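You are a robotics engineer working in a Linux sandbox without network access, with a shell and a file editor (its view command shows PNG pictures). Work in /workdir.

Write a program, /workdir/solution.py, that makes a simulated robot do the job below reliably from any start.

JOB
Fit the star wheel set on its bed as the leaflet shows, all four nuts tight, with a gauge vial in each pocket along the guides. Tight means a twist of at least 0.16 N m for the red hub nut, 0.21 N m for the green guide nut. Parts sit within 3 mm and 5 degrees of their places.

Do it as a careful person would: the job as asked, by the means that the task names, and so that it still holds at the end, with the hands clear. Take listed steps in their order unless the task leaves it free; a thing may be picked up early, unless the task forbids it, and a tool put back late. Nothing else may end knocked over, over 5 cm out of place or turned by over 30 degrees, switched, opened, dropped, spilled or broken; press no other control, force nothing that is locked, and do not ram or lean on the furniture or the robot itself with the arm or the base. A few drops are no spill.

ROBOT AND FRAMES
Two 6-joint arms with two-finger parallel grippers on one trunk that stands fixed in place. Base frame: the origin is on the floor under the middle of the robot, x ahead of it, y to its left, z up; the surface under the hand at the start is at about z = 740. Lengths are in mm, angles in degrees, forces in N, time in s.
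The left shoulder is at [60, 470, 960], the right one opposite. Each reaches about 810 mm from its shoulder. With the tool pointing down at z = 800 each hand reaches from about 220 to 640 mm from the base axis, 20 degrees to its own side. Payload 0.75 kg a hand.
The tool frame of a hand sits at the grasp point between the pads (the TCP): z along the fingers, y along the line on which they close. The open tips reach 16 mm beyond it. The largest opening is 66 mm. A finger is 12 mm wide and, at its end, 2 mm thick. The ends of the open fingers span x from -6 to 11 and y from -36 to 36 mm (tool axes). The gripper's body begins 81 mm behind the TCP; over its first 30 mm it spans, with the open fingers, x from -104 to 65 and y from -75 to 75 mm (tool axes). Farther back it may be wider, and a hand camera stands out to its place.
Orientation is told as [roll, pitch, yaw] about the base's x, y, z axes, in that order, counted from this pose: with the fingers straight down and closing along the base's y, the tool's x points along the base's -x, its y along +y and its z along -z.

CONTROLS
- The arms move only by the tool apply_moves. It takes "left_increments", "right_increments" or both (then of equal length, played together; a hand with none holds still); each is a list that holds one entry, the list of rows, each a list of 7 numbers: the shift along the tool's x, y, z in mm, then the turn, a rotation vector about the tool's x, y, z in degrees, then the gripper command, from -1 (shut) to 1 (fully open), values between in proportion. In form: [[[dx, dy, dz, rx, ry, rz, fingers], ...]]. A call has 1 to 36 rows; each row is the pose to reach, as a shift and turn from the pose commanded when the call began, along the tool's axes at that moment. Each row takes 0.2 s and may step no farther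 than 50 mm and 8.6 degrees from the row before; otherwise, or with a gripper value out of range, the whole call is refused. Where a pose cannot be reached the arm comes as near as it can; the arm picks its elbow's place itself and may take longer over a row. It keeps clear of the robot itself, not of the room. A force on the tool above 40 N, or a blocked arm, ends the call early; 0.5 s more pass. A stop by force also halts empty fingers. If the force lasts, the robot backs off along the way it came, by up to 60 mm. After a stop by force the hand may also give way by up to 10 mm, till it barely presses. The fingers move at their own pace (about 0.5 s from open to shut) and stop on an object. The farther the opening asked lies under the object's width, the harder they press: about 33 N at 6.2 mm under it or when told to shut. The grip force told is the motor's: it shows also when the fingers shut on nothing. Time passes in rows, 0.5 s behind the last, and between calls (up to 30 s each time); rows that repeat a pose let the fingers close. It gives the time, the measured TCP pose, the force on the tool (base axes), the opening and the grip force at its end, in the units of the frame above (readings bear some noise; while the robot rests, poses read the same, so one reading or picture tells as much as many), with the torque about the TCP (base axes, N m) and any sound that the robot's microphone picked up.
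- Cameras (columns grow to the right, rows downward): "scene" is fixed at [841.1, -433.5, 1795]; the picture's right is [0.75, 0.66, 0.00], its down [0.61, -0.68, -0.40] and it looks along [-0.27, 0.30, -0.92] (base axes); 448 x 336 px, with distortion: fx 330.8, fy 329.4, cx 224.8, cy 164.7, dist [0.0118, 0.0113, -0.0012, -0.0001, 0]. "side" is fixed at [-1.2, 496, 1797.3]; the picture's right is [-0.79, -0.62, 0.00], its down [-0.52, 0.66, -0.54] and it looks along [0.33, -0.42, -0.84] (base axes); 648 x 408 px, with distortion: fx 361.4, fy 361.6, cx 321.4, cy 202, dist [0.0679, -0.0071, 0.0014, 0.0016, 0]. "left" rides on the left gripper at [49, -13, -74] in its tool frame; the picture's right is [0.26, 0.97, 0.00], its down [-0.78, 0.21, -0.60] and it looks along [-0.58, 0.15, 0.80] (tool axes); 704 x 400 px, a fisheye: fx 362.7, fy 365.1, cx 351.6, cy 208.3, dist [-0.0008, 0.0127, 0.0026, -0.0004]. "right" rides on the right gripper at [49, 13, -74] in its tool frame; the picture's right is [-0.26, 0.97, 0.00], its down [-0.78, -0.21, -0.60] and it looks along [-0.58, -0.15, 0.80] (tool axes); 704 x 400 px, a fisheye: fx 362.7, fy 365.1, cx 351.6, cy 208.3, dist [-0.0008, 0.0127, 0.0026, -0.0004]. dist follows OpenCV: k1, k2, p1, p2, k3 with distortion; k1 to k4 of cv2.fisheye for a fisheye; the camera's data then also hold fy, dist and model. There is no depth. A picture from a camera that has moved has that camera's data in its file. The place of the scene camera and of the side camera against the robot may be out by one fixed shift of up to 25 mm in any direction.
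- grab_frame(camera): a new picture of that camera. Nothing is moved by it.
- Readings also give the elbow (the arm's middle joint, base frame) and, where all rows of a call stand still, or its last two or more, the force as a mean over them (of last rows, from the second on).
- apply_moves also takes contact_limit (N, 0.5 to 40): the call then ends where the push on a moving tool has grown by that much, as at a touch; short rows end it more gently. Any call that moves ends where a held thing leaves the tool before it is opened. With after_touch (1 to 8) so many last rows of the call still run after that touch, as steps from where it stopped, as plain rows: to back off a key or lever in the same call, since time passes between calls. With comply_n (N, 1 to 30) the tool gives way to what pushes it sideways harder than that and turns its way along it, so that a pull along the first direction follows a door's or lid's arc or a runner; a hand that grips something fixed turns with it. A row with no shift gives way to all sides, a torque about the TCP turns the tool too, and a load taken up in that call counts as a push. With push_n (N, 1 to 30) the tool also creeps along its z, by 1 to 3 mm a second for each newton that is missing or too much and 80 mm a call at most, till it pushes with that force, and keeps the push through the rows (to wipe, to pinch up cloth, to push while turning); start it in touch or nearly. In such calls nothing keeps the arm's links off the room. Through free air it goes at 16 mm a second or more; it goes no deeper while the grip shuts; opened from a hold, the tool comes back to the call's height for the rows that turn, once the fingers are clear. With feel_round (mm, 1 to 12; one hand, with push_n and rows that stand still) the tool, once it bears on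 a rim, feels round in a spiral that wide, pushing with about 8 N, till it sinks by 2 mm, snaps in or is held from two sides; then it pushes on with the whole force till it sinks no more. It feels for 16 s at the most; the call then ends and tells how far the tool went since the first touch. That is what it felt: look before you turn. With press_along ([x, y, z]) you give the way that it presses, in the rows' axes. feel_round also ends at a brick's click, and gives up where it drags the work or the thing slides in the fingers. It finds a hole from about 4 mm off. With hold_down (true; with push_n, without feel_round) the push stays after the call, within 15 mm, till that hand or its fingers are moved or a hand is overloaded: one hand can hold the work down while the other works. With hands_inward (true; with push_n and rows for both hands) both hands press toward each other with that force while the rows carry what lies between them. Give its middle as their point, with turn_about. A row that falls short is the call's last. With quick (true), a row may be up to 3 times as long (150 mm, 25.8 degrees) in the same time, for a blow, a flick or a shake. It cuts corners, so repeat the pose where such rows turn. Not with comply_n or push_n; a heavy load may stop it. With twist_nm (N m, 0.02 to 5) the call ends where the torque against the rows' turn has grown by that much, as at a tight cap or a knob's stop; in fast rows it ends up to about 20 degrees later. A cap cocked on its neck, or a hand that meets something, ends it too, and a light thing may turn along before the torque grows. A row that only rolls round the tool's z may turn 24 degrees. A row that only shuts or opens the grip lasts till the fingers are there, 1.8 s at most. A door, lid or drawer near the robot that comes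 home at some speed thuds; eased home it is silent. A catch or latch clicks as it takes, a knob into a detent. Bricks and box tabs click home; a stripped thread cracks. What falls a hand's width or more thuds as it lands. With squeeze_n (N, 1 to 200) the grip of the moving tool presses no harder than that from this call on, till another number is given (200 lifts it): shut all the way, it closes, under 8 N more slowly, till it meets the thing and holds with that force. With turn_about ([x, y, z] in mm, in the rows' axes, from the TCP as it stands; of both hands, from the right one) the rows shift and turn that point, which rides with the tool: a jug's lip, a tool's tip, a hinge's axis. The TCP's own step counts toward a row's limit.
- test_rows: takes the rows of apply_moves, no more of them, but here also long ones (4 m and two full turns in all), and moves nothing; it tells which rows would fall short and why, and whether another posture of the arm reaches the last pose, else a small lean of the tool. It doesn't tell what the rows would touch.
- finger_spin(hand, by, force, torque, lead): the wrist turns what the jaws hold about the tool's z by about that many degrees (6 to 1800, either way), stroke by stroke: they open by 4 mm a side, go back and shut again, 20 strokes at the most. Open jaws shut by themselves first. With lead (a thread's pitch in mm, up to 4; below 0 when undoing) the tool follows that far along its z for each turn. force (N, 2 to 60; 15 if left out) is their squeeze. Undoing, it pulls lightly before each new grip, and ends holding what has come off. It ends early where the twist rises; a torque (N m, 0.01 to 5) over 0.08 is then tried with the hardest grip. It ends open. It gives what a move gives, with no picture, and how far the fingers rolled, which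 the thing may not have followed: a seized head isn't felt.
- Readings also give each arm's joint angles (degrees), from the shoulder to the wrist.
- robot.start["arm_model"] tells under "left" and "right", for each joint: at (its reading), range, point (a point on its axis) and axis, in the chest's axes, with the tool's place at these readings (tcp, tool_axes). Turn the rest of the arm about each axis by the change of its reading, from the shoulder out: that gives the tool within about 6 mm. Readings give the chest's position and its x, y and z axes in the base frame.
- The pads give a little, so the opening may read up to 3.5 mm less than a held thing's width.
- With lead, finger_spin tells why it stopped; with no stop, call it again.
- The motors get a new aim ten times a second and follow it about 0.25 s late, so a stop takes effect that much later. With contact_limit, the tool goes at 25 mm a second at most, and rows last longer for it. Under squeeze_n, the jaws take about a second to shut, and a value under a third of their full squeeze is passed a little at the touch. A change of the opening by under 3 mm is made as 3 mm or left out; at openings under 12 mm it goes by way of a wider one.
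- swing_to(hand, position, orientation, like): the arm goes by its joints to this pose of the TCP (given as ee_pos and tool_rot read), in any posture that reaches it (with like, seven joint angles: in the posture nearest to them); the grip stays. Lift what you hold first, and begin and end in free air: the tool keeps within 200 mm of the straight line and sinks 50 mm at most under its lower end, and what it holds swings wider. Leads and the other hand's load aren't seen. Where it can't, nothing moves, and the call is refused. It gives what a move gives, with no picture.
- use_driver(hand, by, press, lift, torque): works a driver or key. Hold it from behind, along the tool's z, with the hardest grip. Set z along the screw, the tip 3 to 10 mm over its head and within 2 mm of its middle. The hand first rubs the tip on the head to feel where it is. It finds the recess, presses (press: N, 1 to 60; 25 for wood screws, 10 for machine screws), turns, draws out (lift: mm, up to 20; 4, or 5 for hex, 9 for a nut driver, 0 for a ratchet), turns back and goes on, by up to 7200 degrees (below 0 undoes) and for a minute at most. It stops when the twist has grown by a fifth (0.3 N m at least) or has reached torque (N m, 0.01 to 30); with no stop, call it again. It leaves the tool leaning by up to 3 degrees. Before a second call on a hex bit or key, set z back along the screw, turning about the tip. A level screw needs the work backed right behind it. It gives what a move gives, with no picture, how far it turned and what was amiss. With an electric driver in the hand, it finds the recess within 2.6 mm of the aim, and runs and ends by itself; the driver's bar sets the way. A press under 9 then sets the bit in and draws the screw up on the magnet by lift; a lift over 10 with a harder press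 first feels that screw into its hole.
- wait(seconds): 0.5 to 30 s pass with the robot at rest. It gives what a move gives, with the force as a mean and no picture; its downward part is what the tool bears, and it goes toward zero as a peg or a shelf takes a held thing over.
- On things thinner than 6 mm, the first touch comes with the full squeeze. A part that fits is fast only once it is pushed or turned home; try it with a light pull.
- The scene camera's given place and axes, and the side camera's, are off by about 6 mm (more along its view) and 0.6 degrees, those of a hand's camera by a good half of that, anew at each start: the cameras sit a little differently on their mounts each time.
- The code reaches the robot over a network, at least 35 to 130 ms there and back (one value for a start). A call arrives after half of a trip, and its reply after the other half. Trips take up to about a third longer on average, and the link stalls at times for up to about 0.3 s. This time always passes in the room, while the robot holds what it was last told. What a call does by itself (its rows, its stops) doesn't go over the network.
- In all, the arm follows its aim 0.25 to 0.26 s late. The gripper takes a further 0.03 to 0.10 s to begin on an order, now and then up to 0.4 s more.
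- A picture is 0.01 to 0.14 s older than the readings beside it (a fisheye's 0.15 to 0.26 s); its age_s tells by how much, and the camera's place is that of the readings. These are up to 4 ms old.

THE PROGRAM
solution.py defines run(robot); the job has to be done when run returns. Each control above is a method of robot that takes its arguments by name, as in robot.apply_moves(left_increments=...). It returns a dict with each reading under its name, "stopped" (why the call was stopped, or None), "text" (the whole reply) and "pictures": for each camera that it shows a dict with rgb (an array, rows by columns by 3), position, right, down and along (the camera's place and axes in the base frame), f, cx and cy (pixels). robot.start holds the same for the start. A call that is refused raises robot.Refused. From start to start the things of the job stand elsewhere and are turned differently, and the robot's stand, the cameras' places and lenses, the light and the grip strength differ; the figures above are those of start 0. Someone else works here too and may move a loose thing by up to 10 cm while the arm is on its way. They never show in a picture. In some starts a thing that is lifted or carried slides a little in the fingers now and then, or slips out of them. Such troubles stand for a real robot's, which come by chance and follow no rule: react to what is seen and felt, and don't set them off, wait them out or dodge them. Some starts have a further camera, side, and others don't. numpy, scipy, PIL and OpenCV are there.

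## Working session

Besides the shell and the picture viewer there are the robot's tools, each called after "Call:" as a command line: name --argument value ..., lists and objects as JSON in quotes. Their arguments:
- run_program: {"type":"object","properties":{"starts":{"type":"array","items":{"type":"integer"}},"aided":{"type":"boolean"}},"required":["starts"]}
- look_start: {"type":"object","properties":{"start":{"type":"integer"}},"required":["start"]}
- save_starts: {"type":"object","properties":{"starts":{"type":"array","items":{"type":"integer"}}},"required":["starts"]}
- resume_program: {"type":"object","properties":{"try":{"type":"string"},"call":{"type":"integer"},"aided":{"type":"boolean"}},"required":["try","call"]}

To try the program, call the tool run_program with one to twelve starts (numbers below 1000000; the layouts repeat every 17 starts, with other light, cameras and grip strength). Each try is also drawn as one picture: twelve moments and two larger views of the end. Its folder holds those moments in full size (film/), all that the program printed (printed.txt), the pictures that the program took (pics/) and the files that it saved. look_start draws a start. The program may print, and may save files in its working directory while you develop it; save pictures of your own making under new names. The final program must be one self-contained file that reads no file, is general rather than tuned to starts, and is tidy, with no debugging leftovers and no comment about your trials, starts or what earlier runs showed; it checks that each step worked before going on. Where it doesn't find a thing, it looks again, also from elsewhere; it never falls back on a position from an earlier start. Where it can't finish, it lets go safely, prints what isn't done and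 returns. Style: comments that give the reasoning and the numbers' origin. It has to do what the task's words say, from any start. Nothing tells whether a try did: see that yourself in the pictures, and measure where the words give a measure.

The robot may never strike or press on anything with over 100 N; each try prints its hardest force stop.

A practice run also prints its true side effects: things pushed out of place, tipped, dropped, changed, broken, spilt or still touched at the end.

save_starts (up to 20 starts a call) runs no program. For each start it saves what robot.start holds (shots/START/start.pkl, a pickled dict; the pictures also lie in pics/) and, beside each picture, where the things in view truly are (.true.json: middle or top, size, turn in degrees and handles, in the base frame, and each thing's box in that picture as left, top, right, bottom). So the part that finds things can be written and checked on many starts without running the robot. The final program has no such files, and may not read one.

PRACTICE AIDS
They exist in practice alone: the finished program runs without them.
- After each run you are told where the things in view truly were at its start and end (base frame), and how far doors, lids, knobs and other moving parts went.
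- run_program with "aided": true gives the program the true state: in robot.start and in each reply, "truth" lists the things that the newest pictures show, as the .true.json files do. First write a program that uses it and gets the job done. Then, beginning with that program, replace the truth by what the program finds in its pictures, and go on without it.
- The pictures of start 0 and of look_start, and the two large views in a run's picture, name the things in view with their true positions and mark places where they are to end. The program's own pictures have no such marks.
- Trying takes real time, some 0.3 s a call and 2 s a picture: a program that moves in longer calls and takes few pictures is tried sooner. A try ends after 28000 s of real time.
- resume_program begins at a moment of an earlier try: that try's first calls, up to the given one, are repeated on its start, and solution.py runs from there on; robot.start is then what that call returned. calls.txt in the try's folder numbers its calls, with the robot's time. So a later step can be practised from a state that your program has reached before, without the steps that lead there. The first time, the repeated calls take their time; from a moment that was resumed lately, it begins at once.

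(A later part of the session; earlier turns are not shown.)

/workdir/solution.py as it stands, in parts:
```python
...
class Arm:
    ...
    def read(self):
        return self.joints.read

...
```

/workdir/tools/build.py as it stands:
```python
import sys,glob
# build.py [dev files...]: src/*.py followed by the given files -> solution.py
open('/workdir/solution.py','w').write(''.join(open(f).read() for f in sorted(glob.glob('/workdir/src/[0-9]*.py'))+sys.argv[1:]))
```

```bash
cd /workdir && cat src/80_plans.py src/75_room.py && cat dev/spy.py dev/y7.py dev/h.py dev/p.py
```

```text
# ---------------------------------------------------------------------------------------------
# Planning how a part gets to its seat.  The bed lies at the end of both arms' reach, where the
# hand has to lean far, and a part keeps the lean it was taken with.  So it may have to be put
# down on the way, to be taken anew or by the other hand.
# ---------------------------------------------------------------------------------------------

# place: in the bed's frame.  The part is threaded on at the height entry above it, and may be let
# go from the height loose down.  It may go on askew by the angles in tilts.
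Seat = namedtuple("Seat", "name kind place entry loose tilts")

LEANS = (8, 18, 26, 32, 38, 44, 50, 54, 58, 62, 66)
# Against a part that lies on its side or its head; turned a quarter, the hand leans by -30 to 60 degrees.
UPSET_LEANS = (-120, -105, -90, -75, -60, 75, 90, 105, 120, 135, 150)
# Points of the pads to put on a part's middle.  Those at the very tips give reach, at a price.
PADS = (((3.3, 0, 10), 0.0), ((1, 0, 13.5), 1.5), ((0, 0, 15), 3.0), ((0, 0, 17), 7.0))
PAD = np.array(PADS[0][0])
GAPE = 13.0  # how much wider than a part the fingers open
CLEAR = TABLE + 105  # parts are carried with their undersides above this


def grasps(kind, upset):
    """The tool's poses in a part's frame, and their prices."""
    if kind.name == "guide":
        # Taken across its width, it hangs the worse the farther from its middle that is.
        bites = [(87 * heading(angle), angle + 90 * side, 3 * heading(angle)[1] ** 2, math.radians(side * angle % 90) * 87)
                 for size in range(20, 80, 8) for angle in (size, -size) for side in (1, -1)]
    else:
        # The pads lie flat on a nut when they point 30 degrees off a lobe; lying, it offers only the other way.
        phases = {90: range(0, 90, 15), 60: [0 if upset else 30]}.get(kind.period, [0])
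        bites = [(0 * Z, phase, 0, 0) for phase in phases]
    tools, prices = [], []
    for lean in LEANS + upset * UPSET_LEANS:
        for pad, price in PADS if abs(lean) >= 50 and (kind.width < 26 or upset) else PADS[:1]:
            lowest_corner = tool_axes(0, lean)[2] @ (np.array([FINGER[-1, 2], 0, FINGER[-1, 0]]) - pad)
            for spot, phase, more, behind in bites:
                tools.append(tool_for(pad, spot + max(kind.grip, kind.floor - lowest_corner) * Z, phase, lean))
                # The nearest hole behind the fingers tells how a guide lies; the camera sees 36 mm back.
                prices.append(price + more + min(1, (lean / 70) ** 2) + 2 * (behind * heading(lean)[0] > 36))
    return np.array(tools), np.array(prices)


def drawn_back(tools, by, up):
    return shifted(tools @ pose(-by * Z), up * Z)


def close_by(tools):
    return drawn_back(tools, 20, 8)


def afar(tools):
    """Where the hand looks at what it is to take: the camera sees little below the fingers' line."""
    return drawn_back(tools, 65, 14)


class Station:
    """A place to take or leave a part, with the cost for each arm, grasp and way it may lie."""

    def __init__(self, route, place, ways, prices=0.0, taking=True):
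        self.route, self.place, self.ways, self.taking = route, place, ways, taking
        places = place @ ways
        tools = places @ route.tools[:, None]
        over = shifted(tools, (CLEAR - places[:, 2, 3, None]) * Z)
        # The fingers are to point downward and to close level.
        prices = np.where((tools[..., 2, 2] < -0.1) & (np.abs(tools[..., 2, 1]) < 0.2), prices + 50 * tools[..., 2, 1] ** 2, np.inf)
        costs = []
        for arm in route.arms:
            read = arm.reading_for(tools)
            cost = strain(read, route.leeway)
            for other in (arm.reading_for(poses, read[..., 3]) for poses in ([over, afar(tools)] if taking else [over])):
                cost = np.where(other[..., 4] * read[..., 4] > 0, np.maximum(cost, strain(other, route.leeway)), np.inf)
            costs.append(cost + prices)
        self.costs = np.array(costs).reshape(-1, len(ways))  # a row for each arm and grasp: a hold
        self.costs += route.whim * route.dice.random(self.costs.shape)
        self.checked = np.zeros(self.costs.shape, bool)

    def best(self, hold):
        """The arm, the grasp and the way the part lies that suit a hold best."""
        arm, grasp = divmod(hold, len(self.route.tools))
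        return self.route.arms[arm], self.route.tools[grasp], self.ways[self.costs[hold].argmin()]

    def check(self, hold):
        """Adds the crowding to a hold's best way, which is slow; tells if that changed nothing."""
        way = self.costs[hold].argmin()
        if self.checked[hold, way]:
            return True
        arm, grasp, turned = self.best(hold)
        place = self.place @ turned
        tool = place @ grasp
        over = shifted(tool, (CLEAR - place[2, 3]) * Z)
        tools = [tool, between(tool, over, 0.2)]
        if self.taking:
            tools += [close_by(tool), drawn_back(tool, 42, 11), afar(tool), between(afar(tool), over, 0.3)]
        points, margins = self.route.clouds[arm]
        margins = margins * (1 - 0.6 * self.route.leeway)
        crowding = self.route.clutter.crowding((points, margins), tools, [(self.route.part.kind, place)])
        if self.taking and crowding < np.inf:
            # Another thing may stand between the camera and what the fingers are to close on.
            sight = np.linspace((close_by(tool) @ arm.camera.local)[:3, 3], moved(tool, PAD), 12)
            crowding += 2 * (self.route.clutter.distance(sight, table=False).min() < 4)
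        self.costs[hold, way] += crowding
        self.checked[hold, way] = True
        return crowding == 0


def turnings(period, step):
    """The turns that leave a part looking the same."""
    return np.array([upright(0, 0, 0, angle) for angle in np.arange(0, 360, period or step)])


def on_side(yaw, tilt=90):
    """The axes of a part that has tipped over this way."""
    return about(2, yaw) @ about(1, tilt)


def resting(kind, place):
    """The pose that a part takes when it is left on the table, on its foot or on its side."""
    axis = place[:3, 2]
    level_axis = Z if tilt_of(place) < 45 else unit(axis * (1, 1, 0))
    axes = Rotation.align_vectors(level_axis, axis)[0].as_matrix() @ place[:3, :3]
    return pose((*place[:2, 3], TABLE - (kind.shape.edges[:, :3] @ axes[2]).min()), axes)


class Route:
    """The cheapest way to a seat for a part that is loose or held; an upset part is only stood up.

    A whim shakes the costs by that much, so that what has failed is not tried in the same way again.
    """

    RELAY = 7.0  # the price of putting a part down once more

    def __init__(self, world, part, seat, whim=0):
        self.world, self.part, self.arms = world, part, world.arms
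        self.whim, self.dice = whim, np.random.default_rng(whim)
        self.clutter = world.clutter(part)
        self.clouds = {arm: hand_cloud(arm, part.kind.width + GAPE) for arm in self.arms}
        self.tools, prices = grasps(part.kind, part.is_upset())
        holders = [arm.held is part for arm in self.arms]
        # A part never sits in the fingers quite as planned, and is not to be put down for that.
        self.leeway = float(any(holders))
        if any(holders):
            self.tools, prices = np.r_[self.tools, [inverse(part.local)]], np.r_[prices, np.inf]
            self.origin = None
            self.in_hand = np.where(np.outer(holders, np.isinf(prices)), 0, np.inf).ravel()
        else:
            self.origin = Station(self, part.pose(), turnings(part.kind.period, 6))
        self.prices = np.tile(prices, len(self.arms)) + whim * self.dice.random(len(self.arms) * len(prices))
        turns, stands = turnings(part.kind.period, 15), [about(2, yaw) for yaw in range(0, part.kind.period or 1, 30)]
        if part.is_upset():
            self.goal = Station(self, pose(), np.vstack([place @ turns for place in self.free_places(stands)]))
            stands = [on_side(yaw) for yaw in range(0, 360, 45)]
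        else:
            self.goal = self.seat_station(seat)
        self.cost, self.hold, self.target = self.search([])
        if self.cost > self.RELAY:
            self.cost, self.hold, self.target = self.search([Station(self, place, turns) for place in self.free_places(stands)])

    def seat_station(self, seat):
        kind = seat.kind
        turns = turnings(0 if "nut" in kind.name else kind.period, 3)
        heights = np.linspace(0, seat.loose, 1 + math.ceil(seat.loose / 5))
        ways, prices = [], []
        for tilt in seat.tilts:
            # It tilts about the fingers' closing line, and that is the same for all its grasps.
            askew = pose(axes=turn(-tilt * heading(azimuth_of(self.tools[-1]) + 90)))
            for height in heights:
                ways += list(pose(height * Z) @ turns @ askew)
                prices += [0.12 * height + 0.3 * tilt] * len(turns)
        return Station(self, self.world.bed.pose() @ seat.place, np.array(ways), np.array(prices), taking=False)

    def free_places(self, stands):
        """For the part with each of these axes, among the spots where the set was found lying."""
        kind, places = self.part.kind, []
        for (x, y), axes in product(self.world.spots(70 if len(stands) > 2 else 45), stands):
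            place = resting(kind, pose((x, y, 0), axes))
            points = level(moved(place, kind.shape.edges[::12, :3])[:, :2], TABLE + 5)
            if self.world.on_table(points) and self.clutter.distance(points, table=False).min() > 18:
                places.append(place)
        return places

    def search(self, relays):
        """The cost, the first hold and the first station of the best route by up to two relays."""
        table = np.array([station.costs.min(1) for station in relays]).reshape(-1, len(self.prices))
        while True:
            # onward[k][hold]: what is left to pay with that hold and k relays.
            onward, steps = [self.goal.costs.min(1)], []
            for _ in range(2 if relays else 0):
                retaken = table + self.prices + onward[-1]
                left = table + retaken.min(1)[:, None] + self.RELAY
                steps.append((left, retaken))
                onward.append(left.min(0))
            totals = np.array(onward) + (self.origin.costs.min(1) + self.prices if self.origin else self.in_hand)
            count, first = np.unravel_index(totals.argmin(), totals.shape)
            if np.isinf(totals.min()):
                return np.inf, None, None
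            hold, stops, visited = first, [(self.origin, first)] if self.origin else [], []
            for left, retaken in steps[:count][::-1]:
                visited.append(left[:, hold].argmin())
                stops.append((relays[visited[-1]], hold))
                hold = retaken[visited[-1]].argmin()
                stops.append((relays[visited[-1]], hold))
            if all([station.check(hold) for station, hold in stops + [(self.goal, hold)]]):
                return totals.min(), first, relays[visited[0]] if visited else self.goal
            for k in visited:
                table[k] = relays[k].costs.min(1)


# ---------------------------------------------------------------------------------------------
# Whether an arm has the reach, and its hand the room, for a pose.
# ---------------------------------------------------------------------------------------------

def strain(read, leeway=0.0):
    """What speaks against these joint readings: about 1 is awkward, infinite is out of reach.

    With leeway the shoulder may fall short by that angle, which costs 2 mm of reach a degree.
    """
    waist, shoulder, elbow, forearm, bend, roll = np.moveaxis(read, -1, 0)
    out = UPPER_ARM[0] * np.cos(np.radians(shoulder)) + UPPER_ARM[2] * np.sin(np.radians(shoulder)) + FOREARM * np.sin(np.radians(shoulder + elbow))
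    # The arm is straight at an elbow of 11 degrees and the wrist at a bend of 0: neither steers
    # well there.  Nearer than 230 mm to the waist's axis the hand comes close to the arm's foot,
    # and with the waist turned by 77 degrees the arm meets the trunk.
    possible = ((shoulder < FARTHEST[1] + leeway) & (elbow > 15) & (np.abs(bend) > 4) & (bend > -98) & (bend < 118)
                & (np.abs(forearm) < 160) & (np.abs(roll) < 160) & (out > 230) & (np.abs(waist) < 72))
    cost = (np.clip((shoulder - 62) / 6, 0, None) ** 2 + np.clip((30 - elbow) / 12, 0, None) ** 2
            + np.clip((20 - np.abs(bend)) / 12, 0, None) ** 2 + np.clip((np.abs(waist) - 62) / 8, 0, None) ** 2
            + (forearm / 110) ** 2 + (roll / 150) ** 2)
    return np.where(possible, cost, np.inf)


def crust(low, high, spacing):
    """Points on the faces of a box."""
    lines = [np.linspace(a, b, math.ceil((b - a) / spacing) + 1) for a, b in zip(low, high)]
    points = np.stack(np.meshgrid(*lines), -1).reshape(-1, 3)
    return points[((points == low) | (points == high)).any(1)]


def hand_cloud(arm, opening):
    """Points on the hand, in the tool's frame, and how far each is to keep from other things."""
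    fingers = []
    for side in (-1, 1):
        rings = finger_rings(opening, side)
        for first, last in zip(rings, rings[1:]):
            for ring in np.linspace(last, first, math.ceil((last[0, 2] - first[0, 2]) / 4), endpoint=False):
                fingers += [np.linspace(a, b, math.ceil(length(b - a) / 4), endpoint=False) for a, b in zip(ring, np.roll(ring, 1, 0))]
    fingers = np.vstack(fingers)
    camera = moved(arm.camera.local, crust((-8, -8, -15), (8, 8, 0), 4))
    body = np.vstack([crust((-35, -75, -115), (32, 75, -81), 8), crust((-104, -25, -130), (-35, 25, -81), 12),
                      crust((-33, -35, -230), (33, 35, -115), 12)])
    # The tips are steered by sight to a millimetre; the rest is known less well.
    return (np.vstack([fingers, camera, body]),
            np.r_[np.interp(fingers[:, 2], (-60, 5), (2.5, 0.8)), np.full(len(camera), 2.5), np.full(len(body), 4.0)])


class Clutter:
    """What stands in the way: the table, the things given, and the leaflet behind the bed."""

    FAR = 30.0  # greater distances are of no interest

    def __init__(self, things):
        self.things = [(thing.kind, inverse(thing.pose())) for thing in things]

    def distance(self, points, more=(), table=True):
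        """How far each point is from the nearest obstacle; more holds further kinds and poses."""
        distance = points[:, 2] - TABLE if table else np.full(len(points), self.FAR)
        for kind, back in self.things + [(kind, inverse(place)) for kind, place in more]:
            local = moved(back, points)
            if kind.name == "bed":
                x, y, z = (points - inverse(back)[:3, 3]).T
                distance = np.minimum(distance, np.max([175 - x, np.abs(y) - 235, z - 330], 0))
            near = (local[:, 2] < kind.height + self.FAR) & (np.hypot(local[:, 0], local[:, 1]) < kind.radius + self.FAR)
            if near.any():
                distance[near] = np.minimum(distance[near], kind.shape.distance(local[near]))
        return distance

    def crowding(self, cloud, tools, more=()):
        """What speaks against the hand at these poses: 0 with room to spare, infinite without."""
        points, margins = cloud
        room = np.inf
        for tool in tools:
            placed = moved(tool, points)
            low = placed[:, 2] < TABLE + 105  # the tallest thing is the red nut on the shaft
            if low.any():
                room = min(room, (self.distance(placed[low], more) / margins[low]).min())
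            if room < 1:
                return np.inf
        return 1.5 * max(0.0, 2.5 - room) ** 2

# ---- logging wrappers
def _wrap(cls,name,before=None,after=None):
    f=getattr(cls,name)
    def g(s,*a,**k):
        if before: before(s,*a,**k)
        r=f(s,*a,**k)
        if after: after(s,r,*a,**k)
        return r
    setattr(cls,name,g)
G={'W':None,'view':None,'log':[],'seat':None}
def desc(st,hold):
    arm,g,way=st.best(hold); T=st.place@way@g
    return f"{arm.side[0]} T{tilt_of(st.place@way):.0f} g{180-tilt_of(g):.0f} ({(st.place@way)[0,3]:.0f},{(st.place@way)[1,3]:.0f}) L{180-tilt_of(T):.0f} a{wrap(azimuth_of(T)-arm.azimuth_to(T[:3,3])):.0f} h{way[2,3]%740:.0f} c{st.costs[hold].min():.1f} q{np.round(arm.reading_for(T)[1:5]).astype(int).tolist()}"
def r1(v): return '['+' '.join('%.1f'%x for x in np.ravel(v))+']'
def flush():
    if G['view']:
        arm,v,n=G['view']; say(f'   look {n}',' | '.join(G['log'])); G['log']=[]; G['view']=None
        G['snap'](arm,v,n)
        if G.get('view2'): a,v,n=G['view2']; G['view2']=None; _keep(a); G['snap'](a,v,n)
def _snap(arm,view,n,sc=1.25):
    W=G['W']; im=cv2.resize(view.rgb[...,::-1],None,fx=sc,fy=sc,interpolation=cv2.INTER_CUBIC).copy(); back=inverse(G['cam'])
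    th=[(s,back@f) for s,f in G['poses']]
    for k,(s,f) in enumerate(th):
        if length(f[:3,3])>330: continue
        p,_=sighted(view,s,f,[t for j,t in enumerate(th) if j!=k and length(t[1][:3,3]-f[:3,3])<200],200)
        if len(p):
            for u,v in view.pixels(moved(f,p))[::2]: cv2.circle(im,(int(((u+.5)*sc-.5)*16),int(((v+.5)*sc-.5)*16)),10,(255,0,255),-1,cv2.LINE_AA,4)
    cv2.imwrite(f's{n:04d}.jpg',im[::-1,::-1],[cv2.IMWRITE_JPEG_QUALITY,85])
G['snap']=_snap
def _keep(arm): G['cam']=arm.camera.pose(); G['poses']=[(t.shape,t.pose()) for t in G['W'].things]
def _looked(s,v): G['view']=(s,v,s.robot.n); _keep(s)
_wrap(Arm,'look',lambda s:G.update(view2=G['view']) if G['view'] and G['view'][0] is not s and not G['log'] else flush(),_looked)
_match=World.match
def match(s,arm,view,thing,shape=None):
    f,*sl=_match(s,arm,view,thing,shape); nm=thing.kind.name.replace(' nut','N') if hasattr(thing,'kind') else 'fingers'
    if f is not None:
        if shape is None and G.get('fits') is not None:
            back=inverse(arm.camera.pose())
            if G.get('lastview') is not view: G['lastview']=view; pickle.dump(('view',s.robot.n,cv2.imencode('.png',view.rgb)[1],np.packbits(view.blind),view.focal,view.centre,view.dist),G['fits'])
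            pickle.dump(('fit',thing.kind.name,thing is arm.held,f.pose,f.support.mean(),[(o.kind.name,back@o.pose()) for o in s.things if o is not thing]),G['fits']); G['fits'].flush()
        d=gap(inverse(inverse(arm.camera.pose())@thing.pose())@f.pose,pose())
        G['log'].append(f'{nm}{"*" if thing is arm.held else "#" if thing.parent not in (None,s.bed) else ""} {f.support.mean():.2f} n{len(f.support)} x{f.state@f.state:.0f}'+(' '+r1(d) if not getattr(thing,'seat',0) or np.abs(d).max()>1 else ''))
    elif not getattr(thing,'seat',0): G['log'].append(nm+' none')
    return (f,*sl)
World.match=match
_wrap(World,'observe',None,lambda s,r,arm,*a,**k:_keep(arm))
def rel(arm):
    W=G['W']; p=arm.held; seat=G['seat']
    if p is None or seat is None: return ''
    T=inverse(W.bed.pose()@seat.place)@p.pose()
    if length(T[:2,3])>30: return ''
    a=azimuth_of(arm.tool.pose())-yaw_of(W.bed.pose()); R=about(2,-a)
    return f'rel {r1(R@T[:3,3])} tilt {r1((R@T[:3,2])[:2]*57.3)}'+(f' yaw {wrap(yaw_of(T),p.kind.period):.1f}' if p.kind.name in('guide','wheel') else '')
def _played(s,r,*a,**k):
    x=rel(s)
    if x: say(f'     n{s.robot.n}',x,'lag %.2f'%(s.command-s.read)[1],'q1 %.1f'%s.read[1],'f',r1(s.force),'w',s.opening)
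_wrap(Arm,'play',lambda *a,**k:flush(),_played)
_wrap(Arm,'_swing',lambda *a,**k:flush())
def _take(s,route): flush(); say(f'TAKE n{s.world.robot.n} t{s.world.robot.t:.0f} {route.part.kind.name} cost {route.cost:.1f} p{route.prices[route.hold]:.1f}',desc(route.origin,route.hold),'->',desc(route.target,route.hold))
def _taken(s,r,route):
    flush(); arm,grasp,way=route.origin.best(route.hold); p=route.part; A=inverse(p.local); B=grasp; R=about(2,-azimuth_of(B))
    say('  hold err',r1(R@(moved(A,PAD)-moved(B,PAD))),r1(R@gap(A,B)[3:]),'w',arm.opening,'truth',tnear(s.world,p))
_wrap(Handling,'take',_take,_taken)
_wrap(Handling,'relay',lambda s,route:say(f'PUT n{s.world.robot.n} t{s.world.robot.t:.0f}',desc(route.target,route.hold)))
def _thread(s,H,route,seat): flush(); G['seat']=seat; say(f'THREAD n{H.world.robot.n} t{H.world.robot.t:.0f} {seat.name} entry {seat.entry:.1f}',desc(route.goal,route.hold))
def trel(s):
    W=G['W']; t=tnear(W,s.part)
    if not t or s.part.kind.name=='guide': return ''
    hub=np.array([614.4 if W.bed.pose()[0,3]>590 else 564.4,30.2,752]); d=np.array(t[0])-hub-s.seat.place[:3,3]-s.part.kind.height/2*Z
    return 'TRUE '+r1(about(2,-azimuth_of(s.arm.tool.pose()))@d)+' %s'%t[3]
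def _threaded(s,r): flush(); G['seat']=None; say('  LET GO')
_wrap(Threading,'__init__',_thread); _wrap(Threading,'run',None,_threaded)
_wrap(Threading,'look',None,lambda s,r,give:(flush(),say('       >',rel(s.arm),'top %.1f'%s.height(),trel(s))))
_call0=Arm._call
def _call(s,c,**k):
    before=s.read.copy()
    try: _call0(s,c,**k)
    finally:
        t=s.robot.last.get('text','')
        if 'out of reach' in t or 'short' in t: say('  SHORT',s.robot.n,[l for l in t.split('\n') if 'reach' in l or 'short' in l])
        if G.get('moves') is not None: pickle.dump((s.robot.n,s.side,before,s.read,s.command,s.held and s.held.kind.name,s.force,s.torque,s.opening,G['seat'] is not None),G['moves']); G['moves'].flush()
Arm._call=_call
G['moves']=open('moves.pkl','wb'); G['fits']=open('fits.pkl','wb')
def tr(W,p):
    t=tnear(W,p); return (t[1][0],t[2]) if t else (0,0)
def w2(T):
    arm=T.arm; a=azimuth_of(arm.tool.pose()); y=tr(T.world,T.nut)[1]
    return f"{r1(T.offset())} a{wrap(a-T.azimuth):.0f} ph{wrap(y-a,60):.0f} y{y:.0f} w{arm.opening} f{(about(2,-a)@arm.force)[0]:.0f} q{arm.read[1]:.1f},{arm.read[3]:.0f},{arm.read[4]:.0f}"
def _tlook(s,r,tool):
    G['log']=[x for x in G['log'] if 'N ' in x and float(x.split()[1])<.6][-1:]; x=' '.join(G['log']); G['log']=[]
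    if s.offset()[2]>30: G['snap'](*G['view'])
    G['view']=None; b=tr(s.world,s.nut); say(f'  L{int(s.offset()[2]>30)} n{s.world.robot.n} t{s.world.robot.t:.0f} {b} h {s.height():.1f} ye {wrap(yaw_of(s.nut.pose())-b[1]-30,60):.0f} {r1(s.offset())} {x}')
_wrap(Tightening,'look',None,_tlook)
_wrap(Tightening,'take_stance',None,lambda s,r,*a:say(f'TIGHT n{s.world.robot.n} {s.nut.kind.name} {s.arm.side} stance',s.stance,r1(s.arm.reading_for(s.tool(s.stance[0]))),tr(s.world,s.nut)))
_wrap(Tightening,'embrace',None,lambda s,r,g:say('  EMB',w2(s)))
_wrap(Tightening,'twist',None,lambda s,r,*a:say('     sound',r))
_wrap(Arm,'follow',None,lambda s,r,*p,**k:G.get("hard") and abs(s.command-s.read)[0]>2 and say('     press',w2(G['T']),'F',r1(about(2,-G['T'].azimuth)@s.force),'lag %.1f'%(s.command-s.read)[0]))
_wrap(Tightening,'run',lambda s:G.update(T=s,y0=tr(s.world,s.nut)[1]),lambda s,r:(G.update(T=None),say(f'  TIGHTENED t{s.world.robot.t:.0f} {s.nut.kind.name} short of stop {wrap(tr(s.world,s.nut)[1]-G["y0"]):.0f}')))
_wrap(Arm,'set_grip',lambda s,o,**k:G.get('T') and s.grip==0 and say('     end',w2(G['T'])),lambda s,r,o,**k:G.get('T') and o==0 and say('     shut',w2(G['T'])))

@contextmanager
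def reported():
    try: yield
    except Trouble as e:
        flush(); G['seat']=None; G['T']=None; say('TROUBLE',G['W'].robot.n,e); print('n%d'%G['W'].robot.n,e)
_wrap(World,'lose',lambda s,t:t.kind.name!='collar' and G['log'].append('LOSE '+t.kind.name) if not G.get('spot') else None)
def _spotted(s,r,arm,view):
    G['spot']=False; new=[t for t in s.world.things if t not in G['had']]
    G['log']=G['log'][:G['nlog']]+[f'NEW {t.kind.name} {r1(t.pose()[:2,3])} {yaw_of(t.pose()):.0f} T{tilt_of(t.pose()):.0f} mid {r1(moved(t.pose(),t.kind.height/2*Z))} {tnear(s.world,t)}' for t in new]; _keep(arm)
_wrap(Survey,'spot',lambda s,a,v:G.update(spot=True,had=list(s.world.things),nlog=len(G['log'])),_spotted)
_wrap(Job,'get_bearings',None,lambda s,r:(flush(),say('BEARINGS t%.0f'%s.world.robot.t,len(s.world.things),r1(s.world.bed.pose()[:3,3]),'%.1f'%yaw_of(s.world.bed.pose()),[r1(a.joints.offsets) for a in s.world.arms]),checkpoint(s.world,'s0')))
_wrap(Job,'inspect',None,lambda s,r,p,seat,h:(flush(),say('  INSPECT',r1(gap(p.local,seat.place)[:5]))))
_wrap(Job,'check_seat',None,lambda s,r,p,seat:(flush(),say('  SEATED t%.0f'%s.world.robot.t,seat.name,tnear(s.world,p)),'nut' in seat.name and checkpoint(s.world,'on%d'%[x.name for x in seats()].index(seat.name))))
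_wrap(Job,'complete',None,lambda s,r,seat:r and checkpoint(s.world,'s%d'%(1+[x.name for x in seats()].index(seat.name))))
_wrap(Job,'review',None,lambda s,r:(flush(),say('REVIEW',[x.name for x in r])))

@guarded
def run(robot):
    if 'CK' in globals():
        W,_=restore(robot); J=Job.__new__(Job); J.world=W; J.handling=Handling(W); J.survey=Survey(J.handling); J.get_bearings=lambda:True
        for t in W.things+W.missing: t.share=0.0
        S=seats(); done={t.seat.name:t for t in W.things if t.seat}
        for s in S:
            if s.name in done: done[s.name].seat=s
        J.left=S[globals().get('FROM',len(done)):globals().get('TO',16)]
    else: J=Job(Proxy(robot)); J.left=J.left[:globals().get('TO',16)]
    G['W']=J.world; J.run(); flush()


# ======== development harness ========
import sys,pickle,io,base64,time,traceback,zlib
np.set_printoptions(precision=2,suppress=True,linewidth=220)
OUT=open('out.txt','w',buffering=1)
def say(*a): print(*a,file=OUT)
class Proxy:
    def __init__(s,r,n=0): s.r=r; s.n=n; s.start=r.start; s.Refused=r.Refused; s.last=r.start; s.truth=r.start.get('truth'); s.t=r.start.get('t',0)
    def __getattr__(s,k):
        f=getattr(s.r,k)
        def g(**kw):
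            s.n+=1; r=f(**kw); s.last=r; s.truth=r.get('truth',s.truth); s.t=r.get('t',s.t)
            for key in r:
                if 'sound' in key or 'hear' in key: say('  SOUND',s.n,key,r[key])
            if r.get('stopped'): say('  STOP',s.n,r['stopped'])
            return r
        return g
NAMES={'star wheel':'wheel','curved guide':'guide','gauge vial':'vial','red hub nut':'red nut','green guide nut':'green nut','post spacer':'spacer','shaft collar':'collar'}
def tp(t):
    W=upright(*t['centre'][:2],t['foot_top_z'][0],t['yaw'])
    return W@upright(0,0,0,90)@pose((-42.2,0,0)) if t['name']=='curved guide' else W@upright(0,0,0,30) if 'nut' in t['name'] else W
def truths(robot):
    T=robot.truth or []
    return [t for t in (T['things'] if isinstance(T,dict) else T) if t['name'] in NAMES]
def tnear(W,thing):
    T=[t for t in truths(W.robot) if NAMES[t['name']]==thing.kind.name]
    if not T: return None
    t=min(T,key=lambda t:length(tp(t)[:3,3]-thing.pose()[:3,3])); return (t['centre'],t['foot_top_z'],t['yaw'],t['tilt'])
def snap(W,arm,view,tag,sc=1.5):
    im=cv2.resize(view.rgb[...,::-1],None,fx=sc,fy=sc,interpolation=cv2.INTER_CUBIC).copy(); back=inverse(arm.camera.pose())
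    th=[(t.shape,back@t.pose()) for t in W.things]
    for k,(s,f) in enumerate(th):
        p,_=sighted(view,s,f,[t for j,t in enumerate(th) if j!=k and length(t[1][:3,3]-f[:3,3])<200],400)
        if len(p):
            for u,v in view.pixels(moved(f,p))[::2]: cv2.circle(im,(int(((u+.5)*sc-.5)*16),int(((v+.5)*sc-.5)*16)),10,(255,0,255),-1,cv2.LINE_AA,4)
    cv2.imwrite(f's{W.robot.n:04d}_{tag}.jpg',im[::-1,::-1],[cv2.IMWRITE_JPEG_QUALITY,88])
def _named():
    d={'kind:'+k:v for k,v in KINDS.items()}; d.update({'shape:'+k:v.shape for k,v in KINDS.items()}); return d
def checkpoint(W,name,extra=None):
    W.arms[0].rest(); ids={id(v):k for k,v in _named().items()}; ids[id(W.robot)]='robot'
    class P(pickle.Pickler):
        def persistent_id(s,o): return 'class:'+o.__name__ if isinstance(o,type) and globals().get(o.__name__) is o and o.__module__==World.__module__ else ids.get(id(o))
        def reducer_override(s,o):
            if type(o).__module__==World.__module__ and not isinstance(o,type):
                return (tuple.__new__,(type(o),tuple(o))) if isinstance(o,tuple) else (object.__new__,(type(o),),o.__dict__)
            return NotImplemented
    b=io.BytesIO(); P(b).dump((W,extra)); open(f'ck_{name}_{W.robot.n}.txt','w').write(f"\nCK=({W.robot.n},'{base64.b64encode(zlib.compress(b.getvalue())).decode()}')\n"); say('checkpoint',name,W.robot.n)
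def restore(robot):
    P=Proxy(robot,CK[0]); d=_named(); d['robot']=P
    class U(pickle.Unpickler):
        def persistent_load(s,k): return globals()[k[6:]] if k.startswith('class:') else d[k]
    return U(io.BytesIO(zlib.decompress(base64.b64decode(CK[1])))).load()
def guarded(f):
    def run(robot):
        try: f(robot)
        except Exception: say(traceback.format_exc())
    return run

FROM=8;TO=9
```

```bash
cd /workdir && ls runs/050_start129/ck_* runs/050_start123/ck_on8* runs/050_start126/ck_on8* runs/050_start120/ck_on8*; python tools/build.py dev/h.py runs/050_start129/ck_on8_570.txt dev/spy.py dev/p.py dev/y7.py && python -c "import ast;ast.parse(open('solution.py').read())"
```

```text
runs/050_start120/ck_on8_573.txt
runs/050_start123/ck_on8_542.txt
runs/050_start126/ck_on8_603.txt
runs/050_start129/ck_on10_897.txt
runs/050_start129/ck_on11_1047.txt
runs/050_start129/ck_on8_570.txt
runs/050_start129/ck_on9_742.txt
runs/050_start129/ck_s0_82.txt
runs/050_start129/ck_s10_852.txt
runs/050_start129/ck_s11_1003.txt
runs/050_start129/ck_s12_1160.txt
runs/050_start129/ck_s13_1209.txt
runs/050_start129/ck_s14_1252.txt
runs/050_start129/ck_s15_1297.txt
runs/050_start129/ck_s16_1345.txt
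runs/050_start129/ck_s1_128.txt
runs/050_start129/ck_s2_173.txt
runs/050_start129/ck_s3_220.txt
runs/050_start129/ck_s4_293.txt
runs/050_start129/ck_s5_362.txt
runs/050_start129/ck_s6_409.txt
runs/050_start129/ck_s7_475.txt
runs/050_start129/ck_s8_520.txt
runs/050_start129/ck_s9_704.txt
```

Call:
resume_program --try "050_start129" --call 570 --aided true

```text
start 129: the program ran to its end; ended at 1303 s after 310 calls; force stops 0; side effects: none; picture: runs/052_start129/film.png
truly, at the start (base frame, mm): shaft collar middle [484.0, -145.0, 746.0], turned -6.0 degrees; star wheel middle [650.0, -208.0, 751.0], turned -84.0 degrees; curved guide middle [582.0, 288.0, 745.0], turned -92.0 degrees; star wheel middle [406.0, -378.0, 751.0], turned 158.0 degrees; curved guide middle [713.0, 285.0, 745.0], turned -87.0 degrees; post spacer middle [496.0, -266.0, 746.0], turned -164.0 degrees; post spacer middle [383.0, -209.0, 746.0], turned 123.0 degrees; post spacer middle [536.0, -169.0, 746.0], turned 171.0 degrees; gauge vial middle [579.0, 507.0, 771.0], turned -30.0 degrees; gauge vial middle [386.0, 63.0, 771.0], turned -42.0 degrees; gauge vial middle [420.0, -44.0, 771.0], turned -151.0 degrees; gauge vial middle [341.0, -74.0, 771.0], turned 58.0 degrees; red hub nut middle [415.0, -145.0, 753.0], turned 130.0 degrees; green guide nut middle [483.0, 252.0, 753.0], turned -129.0 degrees; green guide nut middle [423.0, 294.0, 753.0], turned 108.0 degrees; green guide nut middle [477.0, 114.0, 753.0], turned -109.0 degrees
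truly, at the end (base frame, mm): star wheel middle [614.0, 30.0, 775.0], turned -90.0 degrees; curved guide middle [656.0, 30.0, 791.0], turned -90.0 degrees; star wheel middle [614.0, 30.0, 797.0], turned -90.0 degrees; curved guide middle [656.0, 30.0, 769.0], turned -90.0 degrees; post spacer middle [614.0, -57.0, 780.0], turned 99.0 degrees; post spacer middle [615.0, 118.0, 780.0], turned -155.0 degrees; gauge vial middle [579.0, 507.0, 771.0], turned -30.0 degrees; gauge vial middle [386.0, 63.0, 771.0], turned -42.0 degrees; gauge vial middle [420.0, -44.0, 771.0], turned -151.0 degrees; gauge vial middle [341.0, -74.0, 771.0], turned 58.0 degrees; red hub nut middle [415.0, -145.0, 753.0], turned 130.0 degrees; green guide nut middle [483.0, 252.0, 753.0], turned -129.0 degrees; green guide nut middle [423.0, 294.0, 753.0], turned 108.0 degrees; green guide nut middle [702.0, 30.0, 809.0], turned -134.0 degrees
```

```bash
cd /workdir; cat /tmp/tw4.py; python /tmp/tw4.py 052; grep -n -A400 "TIGHT n" runs/052_start129/out.txt | grep -v "^.*look " | tail -n 150 | cut -c1-170
```

```text
import glob,re,sys
w=lambda a,p=360:(a+p/2)%p-p/2
R={}
for f in sorted(sum([glob.glob(f'runs/{r}_start*/out.txt') for r in sys.argv[1:]],[])):
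    idx=-1; cur=None
    for l in open(f).read().split('\n'):
        m=re.match(r'\s+SEATED t\d+ the (.*) nut \(\[.*\], \[.*\], (\S+), ',l)
        if m: y0=float(m[2]); name=m[1]; cur=[]; R.setdefault(name,[]).append((f[5:8]+'/'+f[14:17],cur))
        if cur is None: continue
        m=re.match(r'TIGHT n\d+ .* stance (\(.*?\)).*, (\S+)\)$',l)
        if m and name.startswith('middle'): cur.append(m[1].replace(' ',''))
        m=re.match(r'\s+(EMB|shut|end|wrench \w+) \[(\S+) (\S+) (\S+)\] a(\S+) ph(\S+) y(\S+) w(\S+)',l)
        if m:
            o=w(float(m[7])-y0)
            if m[1]=='EMB': e=m; (len(cur)<3 and not any('@' in c for c in cur)) and cur.append(f'@{o:.0f}')
            if m[1]=='end': cur.append(f'T{e[6]}>{m[6]}:{o:.0f}')
            if m[1].startswith('wrench'): cur.append(f'W{float(e[2]):.0f},{float(m[4]):.0f}:{o:.0f}')
        if 'TROUBLE' in l: cur.append('!'+l.split()[-1][:6] if 'force' not in l else '!F')
        if 'TIGHTENED' in l: cur.append('= '+l.split()[-1]); cur=None
for k in R:
    print(k)
    for n,c in R[k]: print(n,' '.join(c))
5-  L0 n588 t796 (803.0, 131.0) h 7.2 ye 7 [-16.5 -0.4 4.2] greenN 0.56 n292 x1 [-0.9 0.1 -0.1 -0.1 -0.0 5.8]
6-  L0 n593 t812 (803.0, -8.0) h 6.8 ye -23 [-16.5 -0.2 5.0] 
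7-  L0 n598 t824 (802.0, -146.0) h 6.3 ye -6 [-17.2 -0.6 0.6] 
8-  L0 n603 t835 (801.0, 31.0) h 5.7 ye 4 [-16.1 -0.4 2.9] 
9-  L0 n608 t846 (801.0, -145.0) h 5.1 ye 1 [-16.9 -0.4 2.0] 
10-  L0 n613 t857 (800.0, 28.0) h 4.5 ye 0 [-17.3 -0.5 1.3] 
11-  L0 n618 t869 (800.0, -145.0) h 3.8 ye 2 [-17.2 -0.8 2.4] 
12-  L0 n623 t881 (799.0, 30.0) h 3.2 ye 5 [-18.0 -0.5 1.2] 
13-  L0 n628 t893 (798.0, -146.0) h 2.6 ye -2 [-16.2 -0.2 2.7] greenN 0.59 n271 x4 [0.0 -0.0 -0.7 -0.0 -0.0 -15.9]
14-  L0 n633 t904 (798.0, 32.0) h 1.6 ye 6 [-16.9 0.1 1.8] greenN 0.57 n275 x6 [-0.5 -0.3 -0.5 -0.0 0.0 17.1]
15-  L0 n638 t916 (797.0, -144.0) h 0.9 ye -15 [-16.9 -0.6 1.0] 
16-  L0 n643 t927 (796.0, 35.0) h 0.6 ye 3 [-15.6 -0.6 6.7] 
17-  L0 n648 t939 (796.0, -91.0) h 0.1 ye 5 [-17.1 -0.8 1.0] 
18-  L0 n653 t950 (796.0, -100.0) h 0.0 ye 1 [-18.4 -0.1 -0.5] 
19-  L0 n658 t962 (796.0, -102.0) h 0.1 ye 1 [-17.3 -0.6 0.5] 
20:TIGHT n659 green nut left stance (1, 60) [-34.5 70.3 36.1 1.1 13.8 -0.6] (796.0, -102.0)
21-  L1 n662 t967 (796.0, -102.0) h 0.2 ye 1 [-40.2 -0.6 41.3] 
22:TIGHT n663 green nut left stance (1, 60) [-34.5 70.3 36.3 1.4 13.5 -0.8] (796.0, -102.0)
23:TIGHT n664 green nut left stance (-7, 55) [-34.5 69.2 35.3 1.0 20.6 -0.3] (796.0, -102.0)
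24-  EMB [-6.3 -0.4 0.4] a7 ph-14 y-102 w34.8 f-2 q69.4,25,20
25-     shut [-6.3 0.2 0.1] a7 ph-15 y-102 w21.1 f-20 q69.6,25,20
26-     end [-6.5 0.1 -0.9] a-10 ph-13 y-117 w20.7 f-20 q69.6,-35,20
27-     sound 0.0
28-  L1 n674 t987 (796.0, -117.0) h 0.3 ye 2 [-40.1 -0.6 42.0] 
29:TIGHT n675 green nut left stance (1, 61) [-34.5 70.0 37.5 2.1 11.6 -1.6] (796.0, -117.0)
30:TIGHT n676 green nut left stance (-4, 56) [-34.5 70.0 34.3 1.3 19.8 -0.7] (796.0, -117.0)
31-  EMB [-3.7 -0.9 0.1] a5 ph-28 y-117 w34.8 f-1 q70.3,18,20
32-     shut [-4.2 0.6 -1.5] a5 ph-28 y-117 w22.6 f-8 q70.4,18,20
33-     end [-5.7 0.2 -2.0] a-10 ph-17 y-121 w20.7 f-33 q70.2,-34,20
34-     sound 0.25
35-  L1 n686 t1006 (796.0, -121.0) h 0.3 ye -0 [-39.4 -0.7 42.1] 
36:TIGHT n687 green nut left stance (1, 61) [-34.5 70.1 37.2 2.1 11.7 -1.5] (796.0, -121.0)
37:TIGHT n688 green nut left stance (-2, 58) [-34.5 70.0 35.5 1.5 16.5 -0.9] (796.0, -121.0)
38-  EMB [-1.5 0.4 0.2] a3 ph-30 y-121 w34.8 f-7 q70.2,13,16
39-     shut [-1.2 0.4 -0.2] a3 ph-29 y-121 w26.3 f-16 q70.3,13,16
40-     end [-2.4 0.9 -0.9] a-10 ph-20 y-124 w24.4 f-33 q70.3,-46,16
41-     sound 0.0
42-  L1 n697 t1023 (796.0, -124.0) h 0.4 ye -1 [-39.9 -0.3 41.4] 
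43:TIGHT n698 green nut left stance (1, 61) [-34.5 70.0 37.4 2.0 11.7 -1.4] (796.0, -124.0)
44:TIGHT n699 green nut left stance (-2, 58) [-34.5 69.9 35.7 1.4 16.5 -0.9] (796.0, -124.0)
45-  EMB [-1.4 0.1 1.3] a3 ph27 y-124 w34.8 f-8 q70.0,13,16
46-     shut [-0.8 -0.0 0.6] a3 ph28 y-124 w27.4 f-11 q70.2,13,16
47-     end [-2.2 1.0 -1.2] a-10 ph-21 y-125 w24.8 f-28 q70.2,-52,15
48-     sound 0.0
49-  L1 n708 t1040 (796.0, -125.0) h 0.4 ye -0 [-39.7 -0.6 41.5] 
50:TIGHT n709 green nut left stance (1, 61) [-34.5 70.0 37.4 1.9 11.7 -1.3] (796.0, -125.0)
51:TIGHT n710 green nut left stance (-2, 58) [-34.5 69.9 35.7 1.4 16.5 -0.8] (796.0, -125.0)
52-  EMB [-1.8 -0.2 0.9] a2 ph27 y-125 w34.8 f-9 q70.0,10,17
53-     shut [-1.4 0.0 0.9] a2 ph27 y-125 w26.3 f-23 q70.1,10,17
54-     end [-2.4 0.7 0.1] a-10 ph-21 y-125 w24.1 f-31 q70.1,-48,16
55-     sound 0.0
56-  L1 n719 t1057 (796.0, -125.0) h 0.4 ye -1 [-40.1 -0.1 41.9] 
57:TIGHT n720 green nut left stance (1, 61) [-34.5 70.0 37.4 1.9 11.7 -1.4] (796.0, -125.0)
58:TIGHT n721 green nut left stance (-2, 58) [-34.5 69.9 35.7 1.4 16.5 -0.8] (796.0, -125.0)
59-  EMB [-1.8 -0.7 0.5] a3 ph27 y-125 w34.0 f-9 q70.3,12,18
60-     shut [-2.1 -0.2 -0.4] a3 ph26 y-125 w25.5 f-17 q70.4,13,18
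61-     end [-3.3 0.9 -1.4] a-10 ph-21 y-126 w23.3 f-30 q70.4,-43,17
62-     sound 0.25
63-  L1 n732 t1076 (796.0, -126.0) h 0.4 ye 1 [-40.4 -0.8 41.9] 
64:TIGHT n733 green nut left stance (1, 61) [-34.5 70.0 37.3 1.9 11.7 -1.4] (796.0, -126.0)
65:TIGHT n734 green nut left stance (-2, 58) [-34.5 69.9 35.6 1.4 16.6 -0.8] (796.0, -126.0)
66-  EMB [-1.1 -1.2 1.3] a3 ph26 y-126 w34.4 f-7 q70.2,12,17
67-     shut [-0.6 0.0 1.0] a3 ph25 y-126 w27.4 f-16 q70.4,13,17
68-     end [-1.5 1.0 -0.8] a-10 ph-22 y-126 w25.2 f-30 q70.6,-44,16
69-     sound 0.0
70-  L1 n743 t1093 (796.0, -126.0) h 0.4 ye -0 [-40.0 -0.5 41.5] 
71:TIGHT n744 green nut left stance (1, 61) [-34.5 70.0 37.3 1.9 11.7 -1.3] (796.0, -126.0)
72:TIGHT n745 green nut left stance (-2, 58) [-34.5 69.9 35.6 1.3 16.6 -0.8] (796.0, -126.0)
73-  EMB [-1.5 0.0 0.8] a3 ph25 y-126 w34.4 f-9 q70.1,13,17
74-     shut [-0.6 -0.1 1.2] a3 ph26 y-126 w27.4 f-4 q70.2,12,16
75-     end [-1.9 1.0 0.1] a-10 ph-23 y-127 w25.2 f-34 q70.2,-49,16
76-     sound 0.0
77-  L1 n754 t1110 (796.0, -127.0) h 0.4 ye 1 [-40.0 -0.6 41.4] 
78:TIGHT n755 green nut left stance (1, 61) [-34.5 70.0 37.3 1.9 11.8 -1.3] (796.0, -127.0)
79:TIGHT n756 green nut left stance (-2, 58) [-34.5 69.9 35.6 1.3 16.6 -0.8] (796.0, -127.0)
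80-  EMB [-1.7 -0.5 0.6] a2 ph25 y-127 w35.1 f-8 q70.1,10,17
81-     shut [-0.9 -0.3 1.0] a2 ph25 y-127 w27.0 f-7 q70.2,10,16
82-     end [-1.9 0.8 -0.8] a-10 ph-23 y-127 w24.4 f-31 q70.3,-46,16
83-     sound 0.0
84-  L1 n765 t1127 (796.0, -127.0) h 0.4 ye 1 [-39.8 -0.3 41.7] 
85:TIGHT n766 green nut left stance (1, 61) [-34.5 70.0 37.3 1.9 11.8 -1.3] (796.0, -127.0)
86:TIGHT n767 green nut left stance (-2, 58) [-34.5 69.9 35.6 1.3 16.6 -0.8] (796.0, -127.0)
87-  EMB [-1.7 -1.3 0.4] a2 ph25 y-127 w34.8 f-8 q70.4,10,18
88-     shut [-1.6 -0.1 0.5] a2 ph25 y-127 w26.3 f-11 q70.5,10,18
89-     end [-2.8 0.8 -1.2] a-10 ph-24 y-128 w23.7 f-25 q70.4,-42,17
90-     sound 0.25
91-  L1 n777 t1145 (796.0, -128.0) h 0.4 ye 2 [-39.9 -0.3 41.5] 
92:TIGHT n778 green nut left stance (1, 61) [-34.5 70.1 37.3 1.8 11.8 -1.2] (796.0, -128.0)
93:TIGHT n779 green nut left stance (-2, 58) [-34.5 70.0 35.5 1.3 16.6 -0.7] (796.0, -128.0)
94-  EMB [-1.2 0.4 0.7] a2 ph24 y-128 w34.8 f-8 q70.3,10,17
95-     shut [-0.7 0.0 0.7] a3 ph24 y-128 w27.0 f-9 q70.4,11,17
96-     end [-2.0 0.7 -1.0] a-10 ph-24 y-128 w24.8 f-30 q70.4,-45,16
97-     sound 0.0
98-  L1 n788 t1162 (796.0, -128.0) h 0.4 ye 1 [-38.6 0.0 42.8] 
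99:TIGHT n789 green nut left stance (1, 61) [-34.5 70.0 37.4 1.7 11.7 -1.1] (796.0, -128.0)
100:TIGHT n790 green nut left stance (-2, 58) [-34.5 69.9 35.7 1.2 16.5 -0.7] (796.0, -128.0)
101-  EMB [-1.5 0.1 1.3] a2 ph24 y-128 w34.8 f-8 q70.0,10,17
102-     shut [-0.8 -0.0 0.8] a2 ph24 y-128 w27.0 f-11 q70.3,10,17
103-     end [-1.7 0.6 -0.8] a-10 ph-25 y-129 w24.8 f-30 q70.4,-46,16
104-     sound 0.0
105-  L1 n799 t1179 (796.0, -129.0) h 0.4 ye 2 [-38.9 -1.1 42.7] 
106:TIGHT n800 green nut left stance (1, 61) [-34.5 70.0 37.4 1.6 11.7 -1.0] (796.0, -129.0)
107:TIGHT n801 green nut left stance (-2, 58) [-34.5 69.9 35.7 1.1 16.5 -0.6] (796.0, -129.0)
108-  EMB [-1.4 -0.4 0.2] a2 ph23 y-129 w34.8 f-8 q70.3,10,17
109-     shut [-0.9 -0.1 0.2] a3 ph23 y-129 w26.6 f-8 q70.4,12,17
110-     end [-1.8 0.7 -1.3] a-10 ph-25 y-129 w24.8 f-29 q70.5,-47,16
111-     sound 0.0
112-  L1 n810 t1196 (796.0, -129.0) h 0.4 ye 2 [-39.6 -0.8 41.6] 
113:TIGHT n811 green nut left stance (1, 61) [-34.5 70.0 37.3 1.8 11.8 -1.2] (796.0, -129.0)
114:TIGHT n812 green nut left stance (-2, 58) [-34.5 69.9 35.6 1.3 16.6 -0.7] (796.0, -129.0)
115-  EMB [-1.9 -0.3 0.0] a2 ph23 y-129 w34.8 f-7 q70.2,11,17
116-     shut [-1.3 -0.3 0.4] a3 ph23 y-129 w26.6 f-7 q70.5,11,18
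117-     end [-2.4 0.7 -1.2] a-10 ph-25 y-129 w24.1 f-26 q70.4,-42,17
118-     sound 0.0
119-  L1 n822 t1213 (796.0, -129.0) h 0.4 ye 2 [-39.9 -0.3 41.5] 
120:TIGHT n823 green nut left stance (1, 61) [-34.5 70.0 37.3 1.6 11.8 -1.1] (796.0, -129.0)
121:TIGHT n824 green nut left stance (-2, 58) [-34.5 69.9 35.6 1.1 16.6 -0.6] (796.0, -129.0)
122-  EMB [-1.4 0.1 0.4] a3 ph22 y-129 w34.0 f-8 q70.1,12,16
123-     shut [-1.1 -0.2 0.6] a3 ph22 y-129 w26.6 f-8 q70.2,12,16
124-     end [-1.9 0.8 -1.3] a-9 ph-26 y-130 w24.8 f-25 q70.2,-47,15
125-     sound 0.0
126-  L1 n833 t1230 (796.0, -130.0) h 0.4 ye -2 [-39.9 -0.6 41.6] 
127:TIGHT n834 green nut left stance (1, 61) [-34.5 70.1 37.2 1.7 11.8 -1.2] (796.0, -130.0)
128-  EMB [1.6 -0.8 0.7] a2 ph22 y-130 w34.8 f-7 q70.3,13,12
129-     shut [2.0 0.3 0.8] a2 ph22 y-130 w28.1 f-14 q70.4,12,12
130-     end [2.4 0.5 0.9] a-6 ph-29 y-130 w28.5 f2 q70.5,-43,11
131-     sound 0.5
132-  L1 n843 t1246 (796.0, -130.0) h 0.4 ye 1 [-40.1 -1.5 41.7] greenN 0.58 n248 x1 [0.1 -1.2 0.7 -0.0 -0.0 5.6]
133:TIGHT n844 green nut left stance (1, 61) [-34.5 70.0 37.4 1.4 11.8 -0.8] (796.0, -130.0)
134:TIGHT n845 green nut left stance (-2, 58) [-34.5 69.9 35.6 1.0 16.6 -0.4] (796.0, -130.0)
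135-  EMB [-1.5 -0.1 0.7] a2 ph22 y-130 w34.4 f-9 q70.1,10,17
136-     shut [-1.2 -0.2 0.6] a2 ph22 y-130 w26.6 f-9 q70.2,10,17
137-     end [-2.1 0.7 -1.1] a-9 ph-26 y-130 w24.4 f-25 q70.3,-44,16
138-     sound 0.5
139-  L1 n854 t1263 (796.0, -130.0) h 0.4 ye -4 [-39.9 -0.4 40.9] 
140:TIGHT n855 green nut left stance (1, 61) [-34.5 70.0 37.3 1.7 11.8 -1.1] (796.0, -130.0)
141-  EMB [1.3 -0.4 0.6] a2 ph22 y-130 w34.8 f-8 q70.1,13,12
142-     shut [1.6 0.2 0.6] a2 ph22 y-130 w27.8 f-10 q70.2,12,12
143-     end [1.1 0.1 -0.1] a-6 ph28 y-132 w28.1 f-22 q70.2,-43,11
144-     sound 0.5
145-  L1 n864 t1279 (796.0, -132.0) h 0.4 ye 1 [-40.2 -1.2 41.2] 
146:TIGHT n865 green nut left stance (1, 61) [-34.5 70.1 37.2 1.3 11.9 -0.7] (796.0, -132.0)
147-  EMB [1.3 0.2 0.6] a2 ph20 y-132 w34.0 f-7 q70.2,15,12
148-     shut [2.0 0.5 0.7] a2 ph20 y-132 w27.4 f-8 q70.4,16,12
149-     end [1.6 0.3 0.0] a-6 ph27 y-133 w28.1 f-21 q70.3,-43,11
150-     sound 0.5
151-  L1 n874 t1295 (796.0, -134.0) h 0.4 ye -0 [-39.5 -1.2 42.0] 
152-  TIGHTENED t1295 green nut short of stop -37
153-checkpoint s9 875
155-REVIEW []
```

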